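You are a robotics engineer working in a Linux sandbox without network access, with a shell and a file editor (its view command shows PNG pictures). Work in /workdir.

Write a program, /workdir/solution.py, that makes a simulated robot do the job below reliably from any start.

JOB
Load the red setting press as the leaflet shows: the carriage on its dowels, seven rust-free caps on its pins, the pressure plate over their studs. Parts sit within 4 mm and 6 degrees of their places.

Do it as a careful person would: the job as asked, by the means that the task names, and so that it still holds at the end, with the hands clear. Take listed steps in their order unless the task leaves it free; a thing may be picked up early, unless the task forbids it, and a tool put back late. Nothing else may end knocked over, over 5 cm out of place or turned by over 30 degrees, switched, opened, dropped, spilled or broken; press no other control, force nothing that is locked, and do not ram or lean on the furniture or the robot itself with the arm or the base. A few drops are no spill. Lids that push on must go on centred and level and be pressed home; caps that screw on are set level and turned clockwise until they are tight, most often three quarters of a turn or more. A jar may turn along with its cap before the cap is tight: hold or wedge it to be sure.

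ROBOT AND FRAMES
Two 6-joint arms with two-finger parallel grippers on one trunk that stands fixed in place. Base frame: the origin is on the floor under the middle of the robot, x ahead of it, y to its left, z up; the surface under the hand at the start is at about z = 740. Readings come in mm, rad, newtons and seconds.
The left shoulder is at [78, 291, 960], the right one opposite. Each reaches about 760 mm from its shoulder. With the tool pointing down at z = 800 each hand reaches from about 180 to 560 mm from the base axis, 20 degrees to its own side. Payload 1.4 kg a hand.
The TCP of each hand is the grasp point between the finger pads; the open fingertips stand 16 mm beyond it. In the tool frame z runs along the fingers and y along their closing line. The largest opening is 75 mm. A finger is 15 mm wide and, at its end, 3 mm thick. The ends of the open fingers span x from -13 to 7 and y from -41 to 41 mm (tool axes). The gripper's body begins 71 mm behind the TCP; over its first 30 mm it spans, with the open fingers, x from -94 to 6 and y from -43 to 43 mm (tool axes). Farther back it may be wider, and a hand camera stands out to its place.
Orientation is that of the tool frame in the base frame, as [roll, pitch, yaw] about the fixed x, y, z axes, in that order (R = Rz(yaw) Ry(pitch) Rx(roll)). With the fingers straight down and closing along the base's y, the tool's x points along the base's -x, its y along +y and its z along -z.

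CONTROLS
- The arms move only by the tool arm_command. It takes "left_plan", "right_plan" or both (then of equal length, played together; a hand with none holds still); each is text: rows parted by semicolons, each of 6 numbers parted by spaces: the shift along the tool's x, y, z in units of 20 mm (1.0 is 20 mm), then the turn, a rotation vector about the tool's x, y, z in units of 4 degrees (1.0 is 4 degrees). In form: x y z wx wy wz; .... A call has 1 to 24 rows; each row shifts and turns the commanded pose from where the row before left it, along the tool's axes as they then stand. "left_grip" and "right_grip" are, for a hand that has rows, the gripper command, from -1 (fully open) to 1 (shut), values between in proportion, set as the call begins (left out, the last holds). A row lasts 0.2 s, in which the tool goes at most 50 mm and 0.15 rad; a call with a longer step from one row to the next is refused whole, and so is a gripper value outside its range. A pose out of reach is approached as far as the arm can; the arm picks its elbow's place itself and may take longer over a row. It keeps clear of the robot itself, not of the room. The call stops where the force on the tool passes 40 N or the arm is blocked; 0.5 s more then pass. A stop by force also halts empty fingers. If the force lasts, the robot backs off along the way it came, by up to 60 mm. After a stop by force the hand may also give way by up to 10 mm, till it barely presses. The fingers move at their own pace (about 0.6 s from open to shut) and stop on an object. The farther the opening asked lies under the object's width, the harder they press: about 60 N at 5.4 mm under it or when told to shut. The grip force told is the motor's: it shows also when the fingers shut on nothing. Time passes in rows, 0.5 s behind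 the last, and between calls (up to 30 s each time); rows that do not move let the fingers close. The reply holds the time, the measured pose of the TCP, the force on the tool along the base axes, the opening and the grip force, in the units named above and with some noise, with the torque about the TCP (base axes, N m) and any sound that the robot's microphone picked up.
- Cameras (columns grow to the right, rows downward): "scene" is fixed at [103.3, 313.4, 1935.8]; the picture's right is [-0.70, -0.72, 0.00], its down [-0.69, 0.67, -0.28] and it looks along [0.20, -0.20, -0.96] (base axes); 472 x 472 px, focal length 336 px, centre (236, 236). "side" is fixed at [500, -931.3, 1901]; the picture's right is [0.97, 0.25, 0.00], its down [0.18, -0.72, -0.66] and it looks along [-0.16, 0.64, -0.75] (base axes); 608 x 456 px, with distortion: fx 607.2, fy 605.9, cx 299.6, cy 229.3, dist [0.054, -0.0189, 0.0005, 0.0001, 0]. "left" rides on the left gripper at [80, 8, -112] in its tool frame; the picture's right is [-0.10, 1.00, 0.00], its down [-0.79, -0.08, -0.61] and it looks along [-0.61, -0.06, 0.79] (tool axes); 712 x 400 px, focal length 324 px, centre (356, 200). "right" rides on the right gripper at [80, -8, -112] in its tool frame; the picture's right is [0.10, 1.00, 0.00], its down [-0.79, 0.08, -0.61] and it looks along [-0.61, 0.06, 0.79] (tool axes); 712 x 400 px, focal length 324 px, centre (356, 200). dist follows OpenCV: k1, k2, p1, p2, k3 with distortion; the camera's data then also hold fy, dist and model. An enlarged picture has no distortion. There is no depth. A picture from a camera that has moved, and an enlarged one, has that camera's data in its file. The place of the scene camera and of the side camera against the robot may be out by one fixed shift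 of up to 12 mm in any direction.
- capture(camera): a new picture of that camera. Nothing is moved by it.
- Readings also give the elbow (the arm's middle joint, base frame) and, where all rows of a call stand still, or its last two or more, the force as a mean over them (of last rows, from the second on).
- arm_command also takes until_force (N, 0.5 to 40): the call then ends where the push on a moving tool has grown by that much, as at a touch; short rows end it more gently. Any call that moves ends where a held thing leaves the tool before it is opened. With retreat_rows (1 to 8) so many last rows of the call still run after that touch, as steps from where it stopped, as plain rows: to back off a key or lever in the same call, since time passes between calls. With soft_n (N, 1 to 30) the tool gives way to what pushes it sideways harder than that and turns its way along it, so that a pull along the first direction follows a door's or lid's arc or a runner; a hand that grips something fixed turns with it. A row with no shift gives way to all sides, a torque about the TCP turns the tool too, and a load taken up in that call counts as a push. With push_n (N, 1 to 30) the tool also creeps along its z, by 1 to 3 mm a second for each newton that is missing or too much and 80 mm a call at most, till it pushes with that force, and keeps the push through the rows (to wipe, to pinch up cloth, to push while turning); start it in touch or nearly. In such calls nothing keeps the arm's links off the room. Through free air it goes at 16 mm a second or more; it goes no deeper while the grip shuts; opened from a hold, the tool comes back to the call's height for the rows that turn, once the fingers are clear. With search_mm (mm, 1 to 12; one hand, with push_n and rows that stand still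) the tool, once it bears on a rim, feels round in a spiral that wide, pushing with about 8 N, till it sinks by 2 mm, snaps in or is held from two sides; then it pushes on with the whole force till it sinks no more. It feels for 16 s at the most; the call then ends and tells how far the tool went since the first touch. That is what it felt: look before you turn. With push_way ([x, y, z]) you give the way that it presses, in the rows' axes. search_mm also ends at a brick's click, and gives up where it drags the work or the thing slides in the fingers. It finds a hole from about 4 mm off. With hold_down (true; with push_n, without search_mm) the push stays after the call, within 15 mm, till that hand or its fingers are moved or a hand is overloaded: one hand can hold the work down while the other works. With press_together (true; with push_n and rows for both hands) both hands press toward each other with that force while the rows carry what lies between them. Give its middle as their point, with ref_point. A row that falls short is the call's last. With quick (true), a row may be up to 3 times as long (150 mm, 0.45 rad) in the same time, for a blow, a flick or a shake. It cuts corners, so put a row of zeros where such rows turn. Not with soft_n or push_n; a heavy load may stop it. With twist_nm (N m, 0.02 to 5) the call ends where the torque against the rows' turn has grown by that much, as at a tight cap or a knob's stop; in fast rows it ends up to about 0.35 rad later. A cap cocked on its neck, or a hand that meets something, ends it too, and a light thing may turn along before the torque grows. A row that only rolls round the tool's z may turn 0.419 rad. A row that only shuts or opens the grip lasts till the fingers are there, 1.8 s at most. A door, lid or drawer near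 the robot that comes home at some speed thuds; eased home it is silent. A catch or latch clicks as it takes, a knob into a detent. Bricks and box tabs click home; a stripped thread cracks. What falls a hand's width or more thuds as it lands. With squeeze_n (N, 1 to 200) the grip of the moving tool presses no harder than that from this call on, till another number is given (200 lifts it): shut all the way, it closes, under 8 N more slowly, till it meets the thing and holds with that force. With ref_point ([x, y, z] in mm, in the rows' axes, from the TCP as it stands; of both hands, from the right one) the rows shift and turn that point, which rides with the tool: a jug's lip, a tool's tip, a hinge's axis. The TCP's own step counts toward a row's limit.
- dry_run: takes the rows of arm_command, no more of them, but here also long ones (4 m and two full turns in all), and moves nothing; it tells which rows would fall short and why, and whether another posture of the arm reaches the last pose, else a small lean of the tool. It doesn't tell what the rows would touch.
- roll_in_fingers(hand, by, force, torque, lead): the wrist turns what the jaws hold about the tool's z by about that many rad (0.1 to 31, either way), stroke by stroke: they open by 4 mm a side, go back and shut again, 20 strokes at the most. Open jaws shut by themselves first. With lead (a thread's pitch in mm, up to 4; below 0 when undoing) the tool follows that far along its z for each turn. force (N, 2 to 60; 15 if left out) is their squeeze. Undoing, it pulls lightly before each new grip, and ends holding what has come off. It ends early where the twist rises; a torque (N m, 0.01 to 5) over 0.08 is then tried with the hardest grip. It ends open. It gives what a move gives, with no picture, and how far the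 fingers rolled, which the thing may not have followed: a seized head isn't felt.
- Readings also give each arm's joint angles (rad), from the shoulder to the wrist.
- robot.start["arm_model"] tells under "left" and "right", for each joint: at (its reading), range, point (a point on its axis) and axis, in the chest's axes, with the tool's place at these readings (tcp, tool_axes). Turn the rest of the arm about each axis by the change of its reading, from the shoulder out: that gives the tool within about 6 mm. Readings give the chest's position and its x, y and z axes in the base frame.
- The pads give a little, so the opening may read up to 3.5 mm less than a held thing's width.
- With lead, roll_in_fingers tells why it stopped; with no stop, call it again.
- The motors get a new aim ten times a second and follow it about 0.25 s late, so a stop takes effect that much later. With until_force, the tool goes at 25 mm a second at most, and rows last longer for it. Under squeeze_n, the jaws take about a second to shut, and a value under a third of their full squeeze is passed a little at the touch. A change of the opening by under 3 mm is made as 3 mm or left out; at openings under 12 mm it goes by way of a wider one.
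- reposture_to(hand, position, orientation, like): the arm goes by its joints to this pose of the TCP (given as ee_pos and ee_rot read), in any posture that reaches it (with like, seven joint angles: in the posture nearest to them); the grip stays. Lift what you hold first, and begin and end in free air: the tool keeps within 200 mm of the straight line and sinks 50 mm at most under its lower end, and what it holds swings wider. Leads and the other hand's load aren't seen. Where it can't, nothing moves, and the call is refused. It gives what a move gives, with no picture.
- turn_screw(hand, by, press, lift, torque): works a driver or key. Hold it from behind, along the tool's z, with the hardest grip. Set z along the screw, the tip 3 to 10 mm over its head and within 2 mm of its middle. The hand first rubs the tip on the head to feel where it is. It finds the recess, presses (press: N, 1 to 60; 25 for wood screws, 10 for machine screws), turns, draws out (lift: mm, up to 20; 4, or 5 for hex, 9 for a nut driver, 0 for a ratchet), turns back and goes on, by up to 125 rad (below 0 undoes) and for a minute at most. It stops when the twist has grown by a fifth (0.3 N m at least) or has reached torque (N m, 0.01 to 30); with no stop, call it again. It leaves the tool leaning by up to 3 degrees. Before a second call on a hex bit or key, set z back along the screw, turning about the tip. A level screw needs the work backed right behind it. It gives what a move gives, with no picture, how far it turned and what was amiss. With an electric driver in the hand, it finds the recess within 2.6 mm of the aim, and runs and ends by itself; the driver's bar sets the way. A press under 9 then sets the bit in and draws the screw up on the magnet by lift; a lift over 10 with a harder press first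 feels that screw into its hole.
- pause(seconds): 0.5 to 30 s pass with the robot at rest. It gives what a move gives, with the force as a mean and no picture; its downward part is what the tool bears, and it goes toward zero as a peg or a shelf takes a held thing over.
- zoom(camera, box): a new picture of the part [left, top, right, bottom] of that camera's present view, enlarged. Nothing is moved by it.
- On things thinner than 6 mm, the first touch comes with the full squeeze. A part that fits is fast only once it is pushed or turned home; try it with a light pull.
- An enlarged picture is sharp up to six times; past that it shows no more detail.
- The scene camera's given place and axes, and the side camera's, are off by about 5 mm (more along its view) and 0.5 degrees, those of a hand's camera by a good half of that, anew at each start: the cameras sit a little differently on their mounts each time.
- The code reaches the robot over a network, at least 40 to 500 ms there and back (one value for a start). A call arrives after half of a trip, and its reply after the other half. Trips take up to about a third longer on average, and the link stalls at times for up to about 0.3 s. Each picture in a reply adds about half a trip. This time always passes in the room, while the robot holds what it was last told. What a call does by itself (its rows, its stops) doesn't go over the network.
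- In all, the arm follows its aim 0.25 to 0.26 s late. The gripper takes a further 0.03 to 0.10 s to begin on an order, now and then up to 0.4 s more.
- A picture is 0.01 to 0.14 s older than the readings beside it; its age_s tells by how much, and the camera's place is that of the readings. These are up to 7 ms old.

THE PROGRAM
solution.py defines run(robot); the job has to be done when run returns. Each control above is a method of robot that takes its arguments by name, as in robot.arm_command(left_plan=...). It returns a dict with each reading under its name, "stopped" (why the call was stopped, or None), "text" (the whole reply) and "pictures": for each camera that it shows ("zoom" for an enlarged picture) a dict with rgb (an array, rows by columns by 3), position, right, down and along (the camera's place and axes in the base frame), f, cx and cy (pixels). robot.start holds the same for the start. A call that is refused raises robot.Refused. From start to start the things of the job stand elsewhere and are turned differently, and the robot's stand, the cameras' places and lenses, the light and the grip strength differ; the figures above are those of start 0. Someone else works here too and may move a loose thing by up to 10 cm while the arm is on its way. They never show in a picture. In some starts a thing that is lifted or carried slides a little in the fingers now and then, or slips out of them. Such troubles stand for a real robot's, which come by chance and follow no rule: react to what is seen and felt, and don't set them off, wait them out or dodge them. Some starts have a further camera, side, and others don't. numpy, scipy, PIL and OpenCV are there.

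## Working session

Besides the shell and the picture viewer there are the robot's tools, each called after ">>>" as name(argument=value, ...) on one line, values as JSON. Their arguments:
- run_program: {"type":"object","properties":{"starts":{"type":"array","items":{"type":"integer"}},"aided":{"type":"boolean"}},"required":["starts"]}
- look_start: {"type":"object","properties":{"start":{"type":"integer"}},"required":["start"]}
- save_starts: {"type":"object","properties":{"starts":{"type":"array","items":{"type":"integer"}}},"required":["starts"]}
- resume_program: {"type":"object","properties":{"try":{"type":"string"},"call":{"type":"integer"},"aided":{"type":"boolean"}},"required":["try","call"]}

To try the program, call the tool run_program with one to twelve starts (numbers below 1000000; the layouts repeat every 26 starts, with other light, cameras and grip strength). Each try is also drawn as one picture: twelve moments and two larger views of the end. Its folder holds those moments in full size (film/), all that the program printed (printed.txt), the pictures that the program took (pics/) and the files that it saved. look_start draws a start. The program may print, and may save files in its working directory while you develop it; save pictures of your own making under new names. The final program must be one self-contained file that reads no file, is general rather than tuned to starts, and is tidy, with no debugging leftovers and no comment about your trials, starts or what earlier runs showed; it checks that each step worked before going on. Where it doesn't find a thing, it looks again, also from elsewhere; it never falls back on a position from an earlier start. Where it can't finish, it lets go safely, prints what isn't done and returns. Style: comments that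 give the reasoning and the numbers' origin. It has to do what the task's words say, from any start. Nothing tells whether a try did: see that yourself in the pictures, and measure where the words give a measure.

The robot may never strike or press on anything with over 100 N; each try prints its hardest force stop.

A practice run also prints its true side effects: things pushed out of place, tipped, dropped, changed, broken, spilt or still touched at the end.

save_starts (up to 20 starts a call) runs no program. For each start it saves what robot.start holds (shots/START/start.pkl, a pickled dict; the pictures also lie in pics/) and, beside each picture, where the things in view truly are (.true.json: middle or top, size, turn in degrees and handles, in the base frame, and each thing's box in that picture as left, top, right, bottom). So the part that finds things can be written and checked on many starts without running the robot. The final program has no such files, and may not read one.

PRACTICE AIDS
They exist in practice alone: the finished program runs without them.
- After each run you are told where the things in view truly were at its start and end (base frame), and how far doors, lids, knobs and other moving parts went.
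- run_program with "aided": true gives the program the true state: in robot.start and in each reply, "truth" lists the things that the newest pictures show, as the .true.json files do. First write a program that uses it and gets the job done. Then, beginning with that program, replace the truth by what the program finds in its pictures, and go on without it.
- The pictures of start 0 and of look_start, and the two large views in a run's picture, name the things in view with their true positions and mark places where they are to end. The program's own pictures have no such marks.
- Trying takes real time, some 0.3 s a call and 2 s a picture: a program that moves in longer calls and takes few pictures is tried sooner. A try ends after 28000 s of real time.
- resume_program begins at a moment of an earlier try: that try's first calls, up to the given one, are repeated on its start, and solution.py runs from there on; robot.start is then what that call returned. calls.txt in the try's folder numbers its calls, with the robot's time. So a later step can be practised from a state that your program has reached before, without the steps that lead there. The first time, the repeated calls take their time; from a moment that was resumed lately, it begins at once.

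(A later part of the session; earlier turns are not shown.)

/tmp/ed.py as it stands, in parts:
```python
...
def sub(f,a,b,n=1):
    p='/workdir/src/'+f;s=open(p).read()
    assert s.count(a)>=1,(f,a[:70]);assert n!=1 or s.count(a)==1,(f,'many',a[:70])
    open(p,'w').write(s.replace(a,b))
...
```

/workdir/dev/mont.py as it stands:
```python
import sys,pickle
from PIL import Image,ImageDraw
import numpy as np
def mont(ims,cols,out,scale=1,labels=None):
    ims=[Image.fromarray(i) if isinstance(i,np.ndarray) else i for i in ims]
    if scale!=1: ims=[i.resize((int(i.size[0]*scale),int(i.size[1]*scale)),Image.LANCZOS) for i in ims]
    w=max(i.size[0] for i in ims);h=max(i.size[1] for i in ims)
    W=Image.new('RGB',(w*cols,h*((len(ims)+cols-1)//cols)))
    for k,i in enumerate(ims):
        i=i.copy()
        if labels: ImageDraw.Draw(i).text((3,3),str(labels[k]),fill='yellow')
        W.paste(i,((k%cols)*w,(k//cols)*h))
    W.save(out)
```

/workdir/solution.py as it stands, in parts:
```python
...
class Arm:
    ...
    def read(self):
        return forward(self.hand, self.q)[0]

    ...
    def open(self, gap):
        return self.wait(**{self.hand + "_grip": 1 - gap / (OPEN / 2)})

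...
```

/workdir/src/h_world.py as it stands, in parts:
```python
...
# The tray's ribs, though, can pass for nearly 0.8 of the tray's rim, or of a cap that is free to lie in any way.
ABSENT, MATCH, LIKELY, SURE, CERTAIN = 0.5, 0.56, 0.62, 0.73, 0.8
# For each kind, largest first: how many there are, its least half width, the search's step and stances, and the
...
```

```bash
cd /workdir; sed -n 1,99p src/a_geom.py; cat src/b_shapes.py; sed -n 1,46p src/c_things.py; sed -n 69,76p src/c_things.py; cat src/e_belief.py; sed -n 62,131p src/g_plan.py; sed -n 216,250p src/g_plan.py
```

```text
"""Loads the setting press: the carriage on its dowels, seven rust-free caps on its pins, the plate on their studs.

The arms' readings are several degrees out and the parts have only 2 mm of play, so nothing is placed blind.
Edge models of the things are fitted to the pictures, and one Kalman filter ties together what the cameras see,
where they sit and how the joints err.  Each part is found, looked at from close by, taken in a hold that is free
both where it stands and where it goes, lowered while the hand's camera sees it and its seat together, and checked.
What has been moved, has slipped or sits askew is sought again and taken anew.
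"""
import collections
import contextlib
import functools
import itertools
import math

import cv2
import numpy as np
from scipy.spatial import ConvexHull
from scipy.spatial.distance import cdist
from scipy.spatial.transform import Rotation

# ======================================================================================
# Frames.  Lengths are in mm, angles in rad; a pose is a 4 x 4 matrix.
# ======================================================================================
DEG = math.pi / 180
UP = np.array([0.0, 0.0, 1.0])
HANDS = ("left", "right")


def pose(p=(0, 0, 0), R=None):
    T = np.eye(4)
    T[:3, 3] = p
    if R is not None:
        T[:3, :3] = R
    return T


def inv(T):
    return pose(-T[:3, :3].T @ T[:3, 3], T[:3, :3].T)


def apply(T, P):
    return np.asarray(P, float) @ T[:3, :3].T + T[:3, 3]


def turn(v):
    return cv2.Rodrigues(np.asarray(v, float))[0]


def turn_vector(R):
    return Rotation.from_matrix(R).as_rotvec()


def rot_z(a):
    return turn([0.0, 0.0, a])


def flat(x, y, z, yaw=0.0):
    """Pose of a thing that stands upright."""
    return pose((x, y, z), rot_z(yaw))


def yaw_of(T):
    return math.atan2(T[1, 0], T[0, 0])


def lean_of(T):
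    return math.acos(min(1.0, max(-1.0, T[2, 2])))


def wrap(a, period=2 * math.pi):
    return (a + period / 2) % period - period / 2


def unit(v):
    return v / np.maximum(np.linalg.norm(v, axis=-1, keepdims=True), 1e-9)


def nudge(T, d):
    """T shifted by d[:3] and turned by d[3:] about its own origin, both along the outer axes."""
    return pose(T[:3, 3] + d[:3], turn(d[3:]) @ T[:3, :3])


def offset(A, B):
    """The d for which nudge(A, d) is B."""
    return np.r_[B[:3, 3] - A[:3, 3], turn_vector(B[:3, :3] @ A[:3, :3].T)]


def shifted(T, v):
    T = np.array(T)
    T[..., :3, 3] += v
    return T


def tool_axes(heading, tilt):
    """Fingers down with the camera at the back, then swung forward by tilt, toward heading.
    The closing line stays level, so an upright round thing can be held at any tilt."""
    return rot_z(heading) @ turn([0.0, -tilt, 0.0]) @ np.diag([-1.0, 1.0, -1.0])




# ======================================================================================
# Shapes.  A shape has edges (to be matched with pictures) and convex solids (which hide
# edges and which the arm must keep clear of), all in its own frame.
# ======================================================================================
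class Solid:
    """The convex hull of some points, kept as half spaces."""

    def __init__(self, points):
        self.points = points = np.asarray(points, float)
        planes = ConvexHull(points).equations
        planes = planes[np.unique(np.round(planes, 3) + 0.0, axis=0, return_index=True)[1]]
        self.n, self.d = planes[:, :3], planes[:, 3]
        self.low, self.high = points.min(0), points.max(0)
        self.middle = (self.low + self.high) / 2
        self.radius = np.linalg.norm(points - self.middle, axis=1).max()

    def distance(self, P):
        """Signed distance; round corners it comes out a little short, which is the safe side."""
        return (P @ self.n.T + self.d).max(-1)

    def hides(self, eye, P, grow):
        """Which points P lie behind the solid (made larger by grow) as seen from eye."""
        ray = P - eye
        t = np.clip(ray @ (self.middle - eye) / (ray * ray).sum(1), 0, 1)
        near = np.linalg.norm(eye + t[:, None] * ray - self.middle, axis=1) < self.radius + 2 * abs(grow)
        hidden = np.zeros(len(P), bool)
        if near.any():
            rate = ray[near] @ self.n.T
            rate[np.abs(rate) < 1e-9] = 1e-9
            cut = -(self.n @ eye + self.d - grow) / rate
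            enter = np.where(rate < 0, cut, 0.0).max(1)
            leave = np.where(rate > 0, cut, 1.0).min(1)
            hidden[near] = enter < leave
        return hidden


def box_points(x, y, z):
    return [(a, b, c) for a in x for b in y for c in z]


def ring_points(centre, profile, n=12):
    a = np.arange(n) * 2 * math.pi / n
    return np.vstack([np.c_[centre[0] + r * np.cos(a), centre[1] + r * np.sin(a), np.full(n, z)] for r, z in profile])


def hexagon(radius):
    return [(radius * math.cos(a), radius * math.sin(a)) for a in (30 + 60 * np.arange(6)) * DEG]


class Shape:
    def __init__(self, spacing):
        self.spacing = spacing
        self.points, self.steps = np.zeros((0, 3)), np.zeros((0, 3))
        self.cones, self.bends, self.solids = [], [], []

    def line(self, *corners):
        for a, b in zip(np.array(corners, float), np.array(corners[1:], float)):
            n = max(1, round(np.linalg.norm(b - a) / self.spacing))
            self._add(a + np.outer(np.arange(n) + 0.5, b - a) / n, np.tile((b - a) / n, (n, 1)))

    def circle(self, centre, r, z):
        self._add(*self._ring(centre, r, z))

    def lathe(self, centre, profile, rims=()):
        """A convex turned body; profile is (radius, height) from below, rims are its sharp rings."""
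        self.cones += [(*centre, *a, *b) for a, b in zip(profile, profile[1:])]
        self.solids.append(Solid(ring_points(centre, profile)))
        for i in rims:
            self.circle(centre, *profile[i])
        for i in set(range(1, len(profile) - 1)) - set(rims):
            points, steps = self._ring(centre, *profile[i])
            out = np.cross(unit(steps), UP)
            faces = [out * (b[1] - a[1]) - UP * (b[0] - a[0]) for a, b in (profile[i - 1:i + 1], profile[i:i + 2])]
            self.bends.append((points, steps, *faces))

    def block(self, points):
        self.solids.append(Solid(points))

    def _ring(self, centre, r, z):
        n = max(12, round(2 * math.pi * r / self.spacing))
        a = np.arange(n) * 2 * math.pi / n
        return ring_points(centre, [(r, z)], n), np.c_[-np.sin(a), np.cos(a), 0 * a] * 2 * math.pi * r / n

    def _add(self, points, steps):
        self.points, self.steps = np.vstack([self.points, points]), np.vstack([self.steps, steps])

    def edges(self, eye):
        """Edge samples and their steps: the sharp edges, and the turned bodies' outlines seen from eye."""
        points, steps = [self.points], [self.steps]
        for x, y, r0, z0, r1, z1 in self.cones:
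            graze = (r0 + (r1 - r0) / (z1 - z0) * (eye[2] - z0)) / max(math.hypot(eye[0] - x, eye[1] - y), 1e-6)
            if abs(graze) >= 1:
                continue
            n = max(1, round(math.hypot(r1 - r0, z1 - z0) / self.spacing))
            for sign in (-1, 1):
                a = math.atan2(eye[1] - y, eye[0] - x) + sign * math.acos(graze)
                start = np.array([x + r0 * math.cos(a), y + r0 * math.sin(a), z0])
                step = np.array([(r1 - r0) * math.cos(a), (r1 - r0) * math.sin(a), z1 - z0]) / n
                points.append(start + np.outer(np.arange(n) + 0.5, step))
                steps.append(np.tile(step, (n, 1)))
        for ring, step, below, above in self.bends:
            outline = ((eye - ring) * below).sum(1) * ((eye - ring) * above).sum(1) < 0
            points.append(ring[outline])
            steps.append(step[outline])
        return np.vstack(points), np.vstack(steps)


# ======================================================================================
# The things.  Their sizes are measured in the hand cameras' pictures.  Each frame has its
# origin in the middle of the thing's underside; the press's lies on the table under the centre
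# pin's place, with x toward its rear and y toward its left.
# ======================================================================================
TABLE = 740.0
BED, DOWEL_TOP, COLLAR, PIN_TOP = 34.0, 52.0, 13.0, 59.0
CAP_RADIUS, CAP_MIDDLE, CAP_SHOULDER, CAP_TOP, STUD_RADIUS = 18.5, 33.0, 62.7, 77.6, 7.5
TRAY_HALF, TRAY_FLOOR = (131.0, 68.0), 6.0
PINS = [(0.0, 0.0)] + hexagon(50.0)


def press_shape():
    s = Shape(4.0)
    front, head, rear, inner, outer, base = -105.6, 141.7, 273.0, 139.5, 151.4, 22.0
    for x, y, z in (((-80, 88), (-88, 88), (base, BED)),                  # bed
                    ((head, rear), (-outer, outer), (251, 276)),          # head
                    ((177, 228), (-25, 25), (276, 390))):                 # cylinder
        s.line(*[(x[i], y[j], z[1]) for i, j in ((0, 0), (1, 0), (1, 1), (0, 1), (0, 0))])
        s.block(box_points(x, y, z))
    s.block(box_points((front, rear), (-outer, outer), (0, base)))
    s.block(box_points((rear - 12, rear), (-outer, outer), (0, 251)))
    s.block(ring_points((200, 0), [(56, 160), (56, 251)]))                # ram
    s.block(box_points((185, 220), (-150, -25), (276, 380)))              # room for the hose
    s.line((front, -outer, 0), (front, outer, 0))
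    s.line((front, -inner, base), (front, inner, base))
    for k in (-1, 1):
        s.lathe((52, 66 * k), [(3, BED), (3, DOWEL_TOP)], [1])
        s.circle((-68.3, 76.8 * k), 4, BED)                               # screw heads
        s.circle((-90.4, 116.1 * k), 5, base + 0.5)
        s.circle((113, 116.1 * k), 5, base + 0.5)
        s.block([(x, y * k, z) for y in (inner, outer)                    # side wall
                 for x, z in ((front, 0), (front, 85), (head, 251), (rear, 251), (rear, 0))])
        for y in (inner, outer):
            s.line((front, y * k, base), (front, y * k, 85), (head, y * k, 251))
        s.line((front, inner * k, 85), (front, outer * k, 85))
        s.line((front, outer * k, 0), (rear, outer * k, 0), (rear, outer * k, 276))
        s.line((front, inner * k, base), (rear - 12, inner * k, base))
        s.line(*[(x, 128.4 * k, z) for x, z in ((218.6, 61.3), (-56, 61.3), (-56, 71.8), (218.6, 71.8))])
        s.block(box_points((-56, 218.6), (129 * k, inner * k), (61.3, 71.8)))     # lamp strip
        s.line(*[(x, y * k, 29) for x, y in ((240, 52.1), (94, 52.1), (94, 64.3), (240, 64.3))])   # rail
        s.block(ring_points((205, 82 * k), [(9, base), (9, 251)], 6))     # post
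    return s


def cap_shape():
    s = Shape(2.0)
    s.lathe((0, 0), [(CAP_RADIUS, 0), (CAP_RADIUS, 52), (15.7, 58.6), (10.3, CAP_SHOULDER)], [0])
    s.lathe((0, 0), [(STUD_RADIUS, CAP_SHOULDER), (STUD_RADIUS, CAP_TOP)], [0, 1])
    return s




# ======================================================================================
# Belief: one Kalman filter over the arms' errors, the cameras' places and the things' poses.
# Only relative poses are ever seen, so they have to share one covariance.
# ======================================================================================
def skew(p):
    return np.cross(np.eye(3), p)


class Belief:
    def __init__(self):
        self.P, self.parts = np.zeros((0, 0)), []

    def add(self, part, sigma):
        part.index = len(self.P) + np.arange(len(sigma))
        self.P = np.pad(self.P, (0, len(sigma)))
        self.parts.append(part)
        self.forget(part.index, sigma)

    def forget(self, index, sigma, keep=0.0):
        self.P[index] *= keep
        self.P[:, index] *= keep
        self.P[index, index] += (1 - keep ** 2) * np.square(sigma)

    def seen_from(self, camera, frame):
        """A frame's pose in a camera's frame, and its rates for the state."""
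        C, T = camera.world(), frame.world()
        J = frame.twists() - camera.twists()
        return inv(C) @ T, np.vstack([C[:3, :3].T @ (J[:3] - skew(T[:3, 3]) @ J[3:]), C[:3, :3].T @ J[3:]])

    def predict(self, camera, frame):
        X, H = self.seen_from(camera, frame)
        return X, H @ self.P @ H.T + np.diag(np.square([0.3] * 3 + [0.002] * 3))

    def measure(self, camera, frame, outline):
        # Neighbouring samples share their errors, and the shapes are only good to 0.2 mm and 0.1 degree.
        noise = 3 * np.linalg.inv(outline.info) + np.diag(np.square([0.2] * 3 + [0.1 * DEG] * 3))
        done = np.zeros(len(self.P))
        for _ in range(3):
            X, H = self.seen_from(camera, frame)
            gain = self.P @ H.T @ np.linalg.inv(H @ self.P @ H.T + noise)
            change = gain @ (offset(X, outline.X) + outline.rest + H @ done)
            for part in self.parts:
                part.shift((change - done)[part.index])
            done = change
        self.P = self.P - gain @ H @ self.P
        self.P = (self.P + self.P.T) / 2


class Frame:
    """An uncertain pose: in the base frame, or in the tool frame of the arm that it rides on."""

    def __init__(self, belief, T, sigma, arm=None):
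        self.belief, self.T, self.arm = belief, T, arm
        belief.add(self, sigma)

    def put(self, T, sigma, arm=None):
        self.T, self.arm = T, arm
        self.belief.forget(self.index, sigma)

    def shift(self, d):
        self.T = nudge(self.T, d)

    def world(self):
        return self.arm.tool() @ self.T if self.arm else self.T

    def twists(self):
        """The frame's motion (shift at the base's origin, turn) for each number of the state."""
        J = self.arm.twists() if self.arm else np.zeros((6, len(self.belief.P)))
        R = self.arm.tool()[:3, :3] if self.arm else np.eye(3)
        J[:, self.index] = np.block([[R, skew(self.world()[:3, 3]) @ R], [0 * R, R]])
        return J


class Camera(Frame):
    """A camera's pose, and the colours that the bare table has had in its pictures."""

    def __init__(self, *frame):
        super().__init__(*frame)
        self.greys = []

    def grey(self):
        """Until the table has been seen, the mean of what cameras make of it has to do."""
        return np.median(self.greys or [(155.0, 155.0, 155.0)], 0)


def sigma(shift, height, lean, yaw):
    """Standard deviations of a pose, from mm and degrees."""
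    return np.array([shift, shift, height, lean * DEG, lean * DEG, yaw * DEG])

def polar(arm, T):
    v = T[:3, 3] - ARM_BASE[arm.hand]
    azimuth = math.atan2(v[1], v[0])
    return np.array([azimuth, math.hypot(v[0], v[1]), T[2, 3]]), rot_z(-azimuth) @ T[:3, :3]


def from_polar(arm, c, R):
    x, y, _ = ARM_BASE[arm.hand]
    return pose((x + c[1] * math.cos(c[0]), y + c[1] * math.sin(c[0]), c[2]), rot_z(c[0]) @ R)


def sweep(arm, A, B):
    """Poses from A to B, 25 mm or 0.1 rad apart, on an arc about the arm's base."""
    (a, Ra), (b, Rb) = polar(arm, A), polar(arm, B)
    swing, spin = abs(b[0] - a[0]), turn_vector(Rb @ Ra.T)
    length = math.hypot(swing * max(a[1], b[1]), *(b - a)[1:])
    n = math.ceil(max(length / 25, (np.linalg.norm(spin) + swing) / 0.1, 0.5))
    return [from_polar(arm, a + s * (b - a), turn(s * spin) @ Ra) for s in np.arange(1, n + 1) / n]


def find_way(arm, room, balls, A, B, margin=14.0):
    """Poses from A to B that keep the margin (less near an end that has less itself), or None.
    Two trees grow from the ends toward random poses till they meet; then corners are cut."""
    ends = np.array([A[:3, 3], B[:3, 3]])
    tight = clearance(arm, room, [A, B], balls) - 1.5
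    stiff = min(0.03, slack(arm, A) - 0.02, slack(arm, B) - 0.02)

    def leg(start, end):
        """The free part of the sweep, and whether that is all of it."""
        poses = sweep(arm, start, end)
        away = np.linalg.norm(np.array(poses)[:, None, :3, 3] - ends, axis=2)
        free = clearance(arm, room, poses, balls) >= np.minimum(margin, (tight + 0.1 * away).min(1))
        n = np.argmin(np.r_[free & (slack(arm, poses) >= stiff), False])
        return poses[:n], n == len(poses)

    def grow(tree, T):
        """A tree is a list of ways from its root; the one that ends nearest to T is carried on toward it."""
        way = min(tree, key=lambda w: np.linalg.norm(offset(w[-1], T) * (1, 1, 1, 150, 150, 150)))
        poses, whole = leg(way[-1], T)
        tree += [way + poses[:n] for n in {len(poses) // 2, len(poses)} if n]
        return way + poses, whole

    (a, Ra), (b, Rb) = polar(arm, A), polar(arm, B)
    random, trees, T = np.random.default_rng(0), ([[A]], [[B]]), B
    for n in range(600):
        out, _ = grow(trees[n % 2], T)
        back, met = grow(trees[1 - n % 2], out[-1])
        if met:
            way = (out + back[-2::-1])[::1 - 2 * (n % 2)]
            for _ in range(min(25, 5 * n)):
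                i, j = sorted(random.integers(len(way), size=2))
                poses, whole = leg(way[i], way[j])
                if whole and len(poses) < j - i:
                    way[i + 1:j + 1] = poses
            return way[1:]
        s = random.choice([0, 1, random.random()])
        R = Ra if random.random() > s else Rb
        R = rot_z(random.random() * math.atan2(R[0, 1], R[1, 1]) + random.normal(0, 0.15)) @ R
        if (not arm.load or n > 200) and random.random() < 0.4:        # a load is tilted only if nothing else helps
            R = R @ turn([0, random.uniform(-0.6, 0.6), 0])
        T = from_polar(arm, a + s * (b - a) + random.random() * random.uniform((-0.4, -260, -40), (0.4, 100, 220)), R)
    return None


PINCH = np.array([-1.0, 0.0, 10.0])       # a line through this point crosses the fingertip fully at any tilt
HEADINGS = np.arange(36) * 10 * DEG
SYMMETRY = {"cap": 36, "plate": 6, "carriage": 1}       # how many of the headings' turns leave a thing the same



def best_hook(arm, room, plate):
    """The roomiest tool pose with the lowest corner of the shut fingertips in a hole of the plate, and its room.
    That corner goes to 1.5 mm over the table, which leaves 5 mm of the hole's wall to pull on."""
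    poses, tip = [], np.array(box_points((FINGER[0, 1], 6), (-3, 3), (16,)))
    azimuth, holes = polar(arm, plate)[0][0], apply(plate, np.c_[PINS[1:], np.full(6, 1.5)])
    for swing, tilt, roll in itertools.product(range(-60, 61, 5), range(20, 56, 2), range(-30, 31, 10)):
        R = tool_axes(azimuth + swing * DEG, tilt * DEG) @ rot_z(roll * DEG)
        corner = min(tip @ R.T, key=lambda p: p[2])
        poses += [T for T in (pose(hole - corner, R) for hole in holes) if slack(arm, T) > 0.05]
    free = [c for i in range(0, len(poses), 500) for c in clearance(arm, room, poses[i:i + 500], HOOK)]
    return max(zip(free, poses), key=lambda option: option[0], default=(-np.inf, None))


def slides(arm, room, plate, hook):
    """Straight pulls from a hook that keep arm and plate clear: the tool's last pose, and the plate's."""
    for way in ring_points((0, 0), [(1, 0)], 24):
        middle = plate[:3, 3]
        for length in range(10, 181, 10):
            T = shifted(hook, length * way)
            tip = np.r_[apply(T, (0, 0, 16))[:2], middle[2]]
            if (tip - middle) @ way < 15:
                break                                    # that would be a push, which goes astray
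            middle = tip + 50 * unit(middle - tip)       # the plate trails behind its hole
            rim = ring_points(middle, [(68 + 6, middle[2] + 10)])
            if (slack(arm, T) < 0.03 or clearance(arm, room, [T], HOOK)[0] < 0 or room.each(rim).min() < 0
                    or room.each(rim - 20 * UP).max() > 0):
                break
            if length % 30 == 0:
                yield T, pose(middle, plate[:3, :3])
```

```bash
cd /workdir; cat > /tmp/e3.py <<'EOF'
exec(open('dev/ed.py').read())
sub('h_world.py','''ABSENT, MATCH, LIKELY, SURE, CERTAIN =''','''# So a thing is gone under ABSENT and is confirmed by MATCH, and a new find needs the more the freer the search was.
ABSENT, MATCH, LIKELY, SURE, CERTAIN =''')
EOF
python /tmp/e3.py; awk 'length>120' src/*.py; dev/build.sh; cp solution.py dev/final_v11.py; rm -rf src_v11; cp -r src src_v11; python -m pyflakes solution.py 2>/dev/null | head; grep -n "open(\|pickle\|truth\|DBG" solution.py | grep -v "arm.open\|def open"; grep -n "print(" solution.py
```

```text
2068 solution.py
2061:        print(f"Stopped: {trouble}. Not in place: {', '.join(todo)}.")
2066:        print(f"The {job.active.hand} hand is not parked: {trouble}.")
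2068:        print("The press is loaded.")
```

>>> run_program(starts=[1124,1125,1126,1127,1128,1129,1130,1131,1132,1133])

```text
start 1124: the program ran to its end; ended at 1125 s after 423 calls; force stops 0; side effects: sp cap3 on the floor; picture: runs/049_start1124/film.png
truly, at the start (base frame, mm): setting carriage middle [473.0, 319.0, 769.0], turned 105.0 degrees; blue datum cap middle [397.0, -90.0, 779.0], turned 19.0 degrees; olive trial cap middle [381.0, -442.0, 779.0], turned -172.0 degrees; bright trial cap middle [778.0, -354.0, 779.0], turned -46.0 degrees; olive trial cap middle [462.0, -443.0, 779.0], turned 159.0 degrees; bright trial cap middle [384.0, 23.0, 779.0], turned 92.0 degrees; olive trial cap middle [536.0, -414.0, 779.0], turned 97.0 degrees; bright trial cap middle [753.0, -229.0, 779.0], turned -31.0 degrees; pressure plate middle [719.0, 239.0, 758.0], turned -99.0 degrees; corroded trial cap middle [508.0, -263.0, 785.0], turned -90.0 degrees; trial tray middle [540.0, -295.0, 755.0], turned -90.0 degrees
truly, at the end (base frame, mm): setting carriage middle [554.0, -21.0, 803.0], turned -90.0 degrees; blue datum cap middle [553.0, -21.0, 826.0], turned -39.0 degrees; olive trial cap middle [553.0, -70.0, 826.0], turned 178.0 degrees; bright trial cap middle [778.0, -354.0, 779.0], turned -46.0 degrees; olive trial cap middle [-556.0, -669.0, 18.0], turned -81.0 degrees; bright trial cap middle [384.0, 23.0, 779.0], turned 92.0 degrees; olive trial cap middle [596.0, 4.0, 826.0], turned 176.0 degrees; bright trial cap middle [753.0, -229.0, 779.0], turned -31.0 degrees; pressure plate middle [719.0, 239.0, 758.0], turned -99.0 degrees
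Stopped: no such cap is to be seen within reach. Not in place: the olive cap of pin 3, the bright cap of pin 6, the bright cap of pin 2, the bright cap of pin 4, the pressure plate.

start 1125: the program ran to its end; ended at 725 s after 367 calls; force stops 0; side effects: none; picture: runs/049_start1125/film.png
truly, at the start (base frame, mm): setting carriage middle [573.0, 23.0, 769.0], turned -88.0 degrees; blue datum cap middle [394.0, -543.0, 779.0], turned 45.0 degrees; olive trial cap middle [336.0, -614.0, 779.0], turned 133.0 degrees; bright trial cap middle [253.0, -403.0, 779.0], turned -117.0 degrees; olive trial cap middle [104.0, -588.0, 779.0], turned 28.0 degrees; bright trial cap middle [296.0, -225.0, 779.0], turned 82.0 degrees; olive trial cap middle [58.0, -513.0, 779.0], turned 97.0 degrees; bright trial cap middle [404.0, -635.0, 779.0], turned -7.0 degrees; pressure plate middle [692.0, -175.0, 758.0], turned -23.0 degrees; corroded trial cap middle [208.0, -440.0, 785.0], turned -135.0 degrees; trial tray middle [208.0, -485.0, 755.0], turned -135.0 degrees; calculator middle [453.0, -778.0, 750.0], turned -123.0 degrees; laundry crate middle [-103.0, -810.0, 775.0], turned -135.0 degrees
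truly, at the end (base frame, mm): setting carriage middle [414.0, -301.0, 803.0], turned -135.0 degrees; blue datum cap middle [415.0, -300.0, 826.0], turned -60.0 degrees; olive trial cap middle [462.0, -313.0, 826.0], turned 149.0 degrees; bright trial cap middle [366.0, -289.0, 826.0], turned 90.0 degrees; olive trial cap middle [379.0, -335.0, 826.0], turned 145.0 degrees; bright trial cap middle [449.0, -266.0, 826.0], turned 149.0 degrees; olive trial cap middle [401.0, -253.0, 826.0], turned 87.0 degrees; bright trial cap middle [428.0, -349.0, 826.0], turned -21.0 degrees; pressure plate middle [415.0, -301.0, 867.0], turned -75.0 degrees; corroded trial cap middle [208.0, -440.0, 785.0], turned -135.0 degrees; trial tray middle [208.0, -485.0, 755.0], turned -135.0 degrees; laundry crate middle [-103.0, -810.0, 775.0], turned -135.0 degrees
The press is loaded.

start 1126: the program ran to its end; ended at 782 s after 421 calls; force stops 0; side effects: none; picture: runs/049_start1126/film.png
truly, at the start (base frame, mm): setting carriage middle [361.0, 502.0, 769.0], turned -67.0 degrees; blue datum cap middle [646.0, -207.0, 779.0], turned 55.0 degrees; olive trial cap middle [332.0, -261.0, 779.0], turned 131.0 degrees; bright trial cap middle [536.0, -294.0, 779.0], turned 144.0 degrees; olive trial cap middle [329.0, 146.0, 779.0], turned -51.0 degrees; bright trial cap middle [291.0, -41.0, 779.0], turned 111.0 degrees; olive trial cap middle [284.0, 24.0, 779.0], turned 7.0 degrees; bright trial cap middle [279.0, -152.0, 779.0], turned -134.0 degrees; pressure plate middle [578.0, 381.0, 758.0], turned -111.0 degrees; corroded trial cap middle [409.0, -113.0, 785.0], turned -90.0 degrees; laundry crate middle [450.0, -595.0, 775.0],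 turned -90.0 degrees; trial tray middle [440.0, -145.0, 755.0], turned -90.0 degrees
truly, at the end (base frame, mm): setting carriage middle [455.0, 130.0, 803.0], turned -90.0 degrees; olive trial cap middle [411.0, 156.0, 826.0], turned -113.0 degrees; bright trial cap middle [412.0, 106.0, 826.0], turned -166.0 degrees; olive trial cap middle [454.0, 80.0, 826.0], turned 19.0 degrees; bright trial cap middle [498.0, 106.0, 826.0], turned 173.0 degrees; olive trial cap middle [498.0, 154.0, 826.0], turned 97.0 degrees; bright trial cap middle [455.0, 180.0, 826.0], turned -84.0 degrees; pressure plate middle [455.0, 130.0, 867.0], turned -150.0 degrees
The press is loaded.

start 1127: the program ran to its end; ended at 726 s after 408 calls; force stops 0; side effects: none; picture: runs/049_start1127/film.png
truly, at the start (base frame, mm): setting carriage middle [325.0, 250.0, 769.0], turned -20.0 degrees; blue datum cap middle [416.0, -196.0, 779.0], turned -113.0 degrees; olive trial cap middle [295.0, 118.0, 779.0], turned -133.0 degrees; bright trial cap middle [385.0, -421.0, 779.0], turned -132.0 degrees; olive trial cap middle [653.0, -282.0, 779.0], turned -14.0 degrees; bright trial cap middle [678.0, -361.0, 779.0], turned 96.0 degrees; olive trial cap middle [294.0, -160.0, 779.0], turned -179.0 degrees; bright trial cap middle [547.0, -195.0, 779.0], turned 118.0 degrees; pressure plate middle [536.0, 228.0, 758.0], turned -47.0 degrees; corroded trial cap middle [409.0, -263.0, 785.0], turned -90.0 degrees; trial tray middle [440.0, -295.0, 755.0], turned -90.0 degrees; laundry crate middle [450.0, -745.0, 775.0], turned -90.0 degrees
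truly, at the end (base frame, mm): setting carriage middle [455.0, -20.0, 803.0], turned -90.0 degrees; blue datum cap middle [454.0, -20.0, 826.0], turned 175.0 degrees; olive trial cap middle [497.0, 4.0, 826.0], turned -164.0 degrees; bright trial cap middle [500.0, -44.0, 826.0], turned -150.0 degrees; olive trial cap middle [411.0, 5.0, 826.0], turned 4.0 degrees; bright trial cap middle [454.0, 29.0, 826.0], turned 114.0 degrees; olive trial cap middle [455.0, -70.0, 826.0], turned -150.0 degrees; bright trial cap middle [413.0, -46.0, 826.0], turned 26.0 degrees; pressure plate middle [455.0, -21.0, 867.0], turned -89.0 degrees
The press is loaded.

start 1128: the program ran to its end; ended at 785 s after 413 calls; force stops 0; side effects: none; picture: runs/049_start1128/film.png
truly, at the start (base frame, mm): setting carriage middle [319.0, 540.0, 769.0], turned -82.0 degrees; blue datum cap middle [235.0, 68.0, 779.0], turned -113.0 degrees; olive trial cap middle [387.0, 54.0, 779.0], turned 170.0 degrees; bright trial cap middle [265.0, 213.0, 779.0], turned 108.0 degrees; olive trial cap middle [484.0, -208.0, 779.0], turned -93.0 degrees; bright trial cap middle [406.0, -170.0, 779.0], turned -37.0 degrees; olive trial cap middle [327.0, -193.0, 779.0], turned 66.0 degrees; bright trial cap middle [551.0, 58.0, 779.0], turned 75.0 degrees; pressure plate middle [500.0, 530.0, 758.0], turned 92.0 degrees; laundry crate middle [400.0, -495.0, 775.0], turned -90.0 degrees; corroded trial cap middle [358.0, -13.0, 785.0], turned -90.0 degrees; trial tray middle [390.0, -45.0, 755.0], turned -90.0 degrees
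truly, at the end (base frame, mm): setting carriage middle [406.0, 230.0, 803.0], turned -90.0 degrees; blue datum cap middle [405.0, 230.0, 826.0], turned -35.0 degrees; olive trial cap middle [363.0, 254.0, 826.0], turned 138.0 degrees; bright trial cap middle [405.0, 279.0, 826.0], turned 179.0 degrees; olive trial cap middle [405.0, 179.0, 826.0], turned -2.0 degrees; bright trial cap middle [448.0, 205.0, 826.0], turned 44.0 degrees; olive trial cap middle [448.0, 256.0, 826.0], turned 76.0 degrees; bright trial cap middle [364.0, 206.0, 826.0], turned 57.0 degrees; pressure plate middle [406.0, 230.0, 867.0], turned 90.0 degrees
The press is loaded.

start 1129: the program ran to its end; ended at 830 s after 440 calls; force stops 0; side effects: none; picture: runs/049_start1129/film.png
truly, at the start (base frame, mm): setting carriage middle [382.0, 331.0, 769.0], turned -96.0 degrees; blue datum cap middle [468.0, -210.0, 779.0], turned -134.0 degrees; olive trial cap middle [656.0, -301.0, 779.0], turned 141.0 degrees; bright trial cap middle [375.0, -436.0, 779.0], turned 113.0 degrees; olive trial cap middle [266.0, -205.0, 779.0], turned 14.0 degrees; bright trial cap middle [259.0, -53.0, 779.0], turned 99.0 degrees; olive trial cap middle [260.0, -140.0, 779.0], turned -154.0 degrees; bright trial cap middle [604.0, -202.0, 779.0], turned -96.0 degrees; pressure plate middle [568.0, 326.0, 758.0], turned 91.0 degrees; corroded trial cap middle [403.0, -267.0, 785.0], turned -90.0 degrees; trial tray middle [434.0, -298.0, 755.0], turned -90.0 degrees; laundry crate middle [450.0, -745.0, 775.0], turned -90.0 degrees
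truly, at the end (base frame, mm): setting carriage middle [455.0, -20.0, 803.0], turned -90.0 degrees; blue datum cap middle [455.0, -22.0, 826.0], turned 153.0 degrees; olive trial cap middle [412.0, 3.0, 826.0], turned 150.0 degrees; bright trial cap middle [411.0, -45.0, 826.0], turned 16.0 degrees; olive trial cap middle [454.0, -70.0, 826.0], turned 54.0 degrees; bright trial cap middle [499.0, -44.0, 826.0], turned 19.0 degrees; olive trial cap middle [498.0, 4.0, 826.0], turned -115.0 degrees; bright trial cap middle [455.0, 29.0, 826.0], turned -146.0 degrees; pressure plate middle [455.0, -21.0, 867.0], turned 30.0 degrees
The press is loaded.

start 1130: the program ran to its end; ended at 971 s after 535 calls; force stops 0; side effects: none; picture: runs/049_start1130/film.png
truly, at the start (base frame, mm): setting carriage middle [414.0, 392.0, 769.0], turned -4.0 degrees; blue datum cap middle [585.0, -325.0, 779.0], turned -69.0 degrees; olive trial cap middle [345.0, -55.0, 779.0], turned 41.0 degrees; bright trial cap middle [522.0, -351.0, 779.0], turned -89.0 degrees; olive trial cap middle [467.0, -230.0, 785.0], turned -89.0 degrees; bright trial cap middle [517.0, -89.0, 779.0], turned 112.0 degrees; olive trial cap middle [394.0, -315.0, 779.0], turned -118.0 degrees; bright trial cap middle [713.0, -121.0, 779.0], turned -109.0 degrees; pressure plate middle [610.0, 357.0, 758.0], turned -74.0 degrees; laundry crate middle [500.0, -645.0, 775.0], turned -90.0 degrees; corroded trial cap middle [466.0, -167.0, 785.0], turned -89.0 degrees; trial tray middle [498.0, -198.0, 755.0], turned -89.0 degrees
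truly, at the end (base frame, mm): setting carriage middle [506.0, 80.0, 803.0], turned -90.0 degrees; blue datum cap middle [506.0, 81.0, 826.0], turned -70.0 degrees; olive trial cap middle [548.0, 105.0, 826.0], turned 80.0 degrees; bright trial cap middle [548.0, 55.0, 826.0], turned -100.0 degrees; olive trial cap middle [504.0, 29.0, 826.0], turned -108.0 degrees; bright trial cap middle [505.0, 129.0, 826.0], turned 51.0 degrees; olive trial cap middle [461.0, 104.0, 826.0], turned -7.0 degrees; bright trial cap middle [462.0, 55.0, 826.0], turned -123.0 degrees; pressure plate middle [504.0, 80.0, 867.0], turned -90.0 degrees
The press is loaded.

start 1131: the program ran to its end; ended at 891 s after 440 calls; force stops 0; side effects: none; picture: runs/049_start1131/film.png
truly, at the start (base frame, mm): setting carriage middle [373.0, 337.0, 769.0], turned -93.0 degrees; blue datum cap middle [679.0, -230.0, 779.0], turned -2.0 degrees; olive trial cap middle [271.0, -262.0, 779.0], turned -114.0 degrees; bright trial cap middle [481.0, -418.0, 779.0], turned -89.0 degrees; olive trial cap middle [635.0, -422.0, 779.0], turned 130.0 degrees; bright trial cap middle [452.0, -192.0, 779.0], turned -84.0 degrees; olive trial cap middle [292.0, -185.0, 779.0], turned -5.0 degrees; bright trial cap middle [331.0, -25.0, 779.0], turned 134.0 degrees; pressure plate middle [560.0, 284.0, 758.0], turned 123.0 degrees; corroded trial cap middle [409.0, -263.0, 785.0], turned -90.0 degrees; trial tray middle [440.0, -295.0, 755.0], turned -90.0 degrees; laundry crate middle [450.0, -745.0, 775.0], turned -90.0 degrees
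truly, at the end (base frame, mm): setting carriage middle [456.0, -20.0, 803.0], turned -90.0 degrees; olive trial cap middle [412.0, 6.0, 826.0], turned -111.0 degrees; bright trial cap middle [500.0, -46.0, 826.0], turned -46.0 degrees; olive trial cap middle [455.0, -71.0, 826.0], turned -172.0 degrees; bright trial cap middle [412.0, -46.0, 826.0], turned -175.0 degrees; olive trial cap middle [497.0, 5.0, 826.0], turned 33.0 degrees; bright trial cap middle [456.0, 31.0, 826.0], turned 144.0 degrees; pressure plate middle [455.0, -20.0, 867.0], turned 30.0 degrees
The press is loaded.

start 1132: the program ran to its end; ended at 910 s after 473 calls; force stops 0; side effects: none; picture: runs/049_start1132/film.png
truly, at the start (base frame, mm): setting carriage middle [413.0, 333.0, 769.0], turned 62.0 degrees; blue datum cap middle [747.0, -216.0, 779.0], turned 105.0 degrees; olive trial cap middle [464.0, -419.0, 779.0], turned -102.0 degrees; bright trial cap middle [345.0, -145.0, 779.0], turned -117.0 degrees; olive trial cap middle [347.0, -9.0, 779.0], turned -77.0 degrees; bright trial cap middle [539.0, -153.0, 779.0], turned 51.0 degrees; olive trial cap middle [426.0, -358.0, 779.0], turned -102.0 degrees; bright trial cap middle [728.0, -153.0, 779.0], turned -66.0 degrees; pressure plate middle [622.0, 327.0, 758.0], turned -155.0 degrees; corroded trial cap middle [459.0, -213.0, 785.0], turned -90.0 degrees; laundry crate middle [500.0, -695.0, 775.0], turned -90.0 degrees; trial tray middle [490.0, -245.0, 755.0], turned -90.0 degrees
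truly, at the end (base frame, mm): setting carriage middle [506.0, 30.0, 803.0], turned -90.0 degrees; olive trial cap middle [504.0, -20.0, 826.0], turned -96.0 degrees; bright trial cap middle [548.0, 4.0, 826.0], turned -88.0 degrees; olive trial cap middle [548.0, 55.0, 826.0], turned -18.0 degrees; bright trial cap middle [505.0, 81.0, 826.0], turned -2.0 degrees; olive trial cap middle [461.0, 54.0, 826.0], turned -35.0 degrees; bright trial cap middle [461.0, 5.0, 826.0], turned -99.0 degrees; pressure plate middle [505.0, 30.0, 867.0], turned 150.0 degrees
The press is loaded.

start 1133: the program ran to its end; ended at 732 s after 394 calls; force stops 0; side effects: none; picture: runs/049_start1133/film.png
truly, at the start (base frame, mm): setting carriage middle [346.0, 330.0, 769.0], turned -56.0 degrees; blue datum cap middle [297.0, -133.0, 779.0], turned 19.0 degrees; olive trial cap middle [270.0, -300.0, 779.0], turned -152.0 degrees; bright trial cap middle [688.0, -249.0, 779.0], turned 173.0 degrees; olive trial cap middle [296.0, 59.0, 779.0], turned 105.0 degrees; bright trial cap middle [277.0, -43.0, 779.0], turned -169.0 degrees; olive trial cap middle [652.0, -322.0, 779.0], turned -167.0 degrees; bright trial cap middle [529.0, -357.0, 779.0], turned 153.0 degrees; pressure plate middle [554.0, 332.0, 758.0], turned 159.0 degrees; corroded trial cap middle [408.0, -213.0, 785.0], turned -90.0 degrees; trial tray middle [440.0, -245.0, 755.0], turned -90.0 degrees; laundry crate middle [450.0, -695.0, 775.0], turned -90.0 degrees
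truly, at the end (base frame, mm): setting carriage middle [455.0, 30.0, 803.0], turned -90.0 degrees; blue datum cap middle [454.0, 29.0, 826.0], turned 58.0 degrees; olive trial cap middle [411.0, 53.0, 826.0], turned -22.0 degrees; bright trial cap middle [413.0, 5.0, 826.0], turned 173.0 degrees; olive trial cap middle [498.0, 56.0, 826.0], turned -175.0 degrees; bright trial cap middle [497.0, 5.0, 826.0], turned -109.0 degrees; olive trial cap middle [455.0, -20.0, 826.0], turned -148.0 degrees; bright trial cap middle [456.0, 78.0, 826.0], turned -177.0 degrees; pressure plate middle [456.0, 30.0, 867.0], turned 150.0 degrees
The press is loaded.
```

```bash
cd /workdir; cat > /tmp/v2.py <<'EOF'
exec(open('/workdir/dev/mont.py').read())
import glob,os,sys
ims=[];lab=[]
for d in sorted(glob.glob('/workdir/runs/'+sys.argv[1]+'_*')):
    fs=sorted(f for f in glob.glob(d+'/pics/*.png') if 'left' in f or 'right' in f)
    ims.append(Image.open(fs[-1]).convert('RGB').resize((534,300)));lab.append(d[-4:]+' '+os.path.basename(fs[-1]))
mont(ims,3,'/tmp/a.png',1,lab)
EOF
python /tmp/v2.py 049; ls runs/049_start1124 ; ls runs/049_start1124/pics | grep png | tr '\n' ' '; cat dev/t_slips.py | head -30
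```

```text
calls.txt
film
film.png
pics
printed.txt
solution.py
000_left.png 000_right.png 000_scene.png 000_side.png 007_scene.png 008_zoom.png 009_zoom.png 010_zoom.png 012_zoom.png 013_zoom.png 014_zoom.png 015_zoom.png 016_zoom.png 017_zoom.png 018_zoom.png 019_zoom.png 021_zoom.png 022_zoom.png 023_zoom.png 024_zoom.png 025_zoom.png 026_zoom.png 027_zoom.png 028_zoom.png 035_left.png 038_left.png 041_left.png 045_left.png 049_left.png 052_left.png 055_left.png 058_left.png 061_left.png 063_left.png 065_left.png 070_left.png 074_left.png 077_left.png 079_left.png 084_left.png 089_left.png 091_left.png 095_left.png 100_left.png 104_left.png 107_left.png 115_right.png 117_right.png 121_right.png 124_right.png 127_right.png 132_right.png 136_right.png 138_right.png 140_right.png 143_right.png 156_right.png 163_right.png 174_right.png 177_right.png 181_right.png 185_right.png 190_right.png 198_right.png 204_right.png 206_right.png 209_right.png 215_right.png 222_right.png 226_right.png 229_right.png 232_right.png 234_right.png 240_right.png 243_right.png 248_right.png 250_right.png 253_right.png 256_right.png 258_right.png 260_right.png 263_right.png 268_right.png 275_right.png 278_right.png 282_right.png 286_right.png 290_right.png 293_right.png 296_right.png 299_right.png 302_right.png 304_right.png 306_right.png 311_right.png 314_right.png 318_right.png 328_right.png 332_zoom.png 333_zoom.png 334_zoom.png 335_zoom.png 336_zoom.png 337_zoom.png 338_zoom.png 339_zoom.png 340_zoom.png 341_zoom.png 342_zoom.png 343_zoom.png 344_zoom.png 345_zoom.png 346_zoom.png 347_zoom.png 348_zoom.png 349_zoom.png 350_zoom.png 352_zoom.png 353_zoom.png 354_zoom.png 355_zoom.png 356_zoom.png 357_zoom.png 358_zoom.png 359_zoom.png 360_zoom.png 361_zoom.png 362_zoom.png 363_zoom.png 364_zoom.png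 365_zoom.png 370_left.png 376_right.png 382_left.png 387_right.png 391_left.png 397_right.png 403_left.png 405_left.png 408_left.png 416_right.png 418_right.png 422_right.png 429_left.png 431_left.png 438_right.png 440_right.png 447_left.png 455_right.png 462_left.png 470_right.png exec(open('/workdir/dev/env.py').read())
import os
class R: start=pickle.load(open('/workdir/shots/0/start.pkl','rb'))
w=World(R);M={a.hand:inv(a.mount) for a in w.arms}
for d in sorted(sum((glob.glob(a) for a in sys.argv[1:]),[])):
    ep=[];last={'left':False,'right':False}
    for f in sorted(glob.glob(d+'/pics/*_left.png')+glob.glob(d+'/pics/*_right.png'),key=lambda f:int(os.path.basename(f).split('_')[0])):
        n,h=os.path.basename(f)[:-4].split('_');D=json.load(open(f[:-4]+'.json'));D['rgb']=cv2.imread(f)[...,::-1];pic=Picture(D,None)
        sc=[fit(pic,gripper_shape(g),M[h],np.diag(sigma(2,2,.3,.3)**2),[]).score for g in (0.0,14.0,24.0,29.0,37.0,46.0,75.0)]
        shut=np.argmax(sc)==0 and sc[0]>.5
        if shut and not last[h]: ep.append(h[0]+n)
        last[h]=shut
    print(d,ep,flush=True)
```

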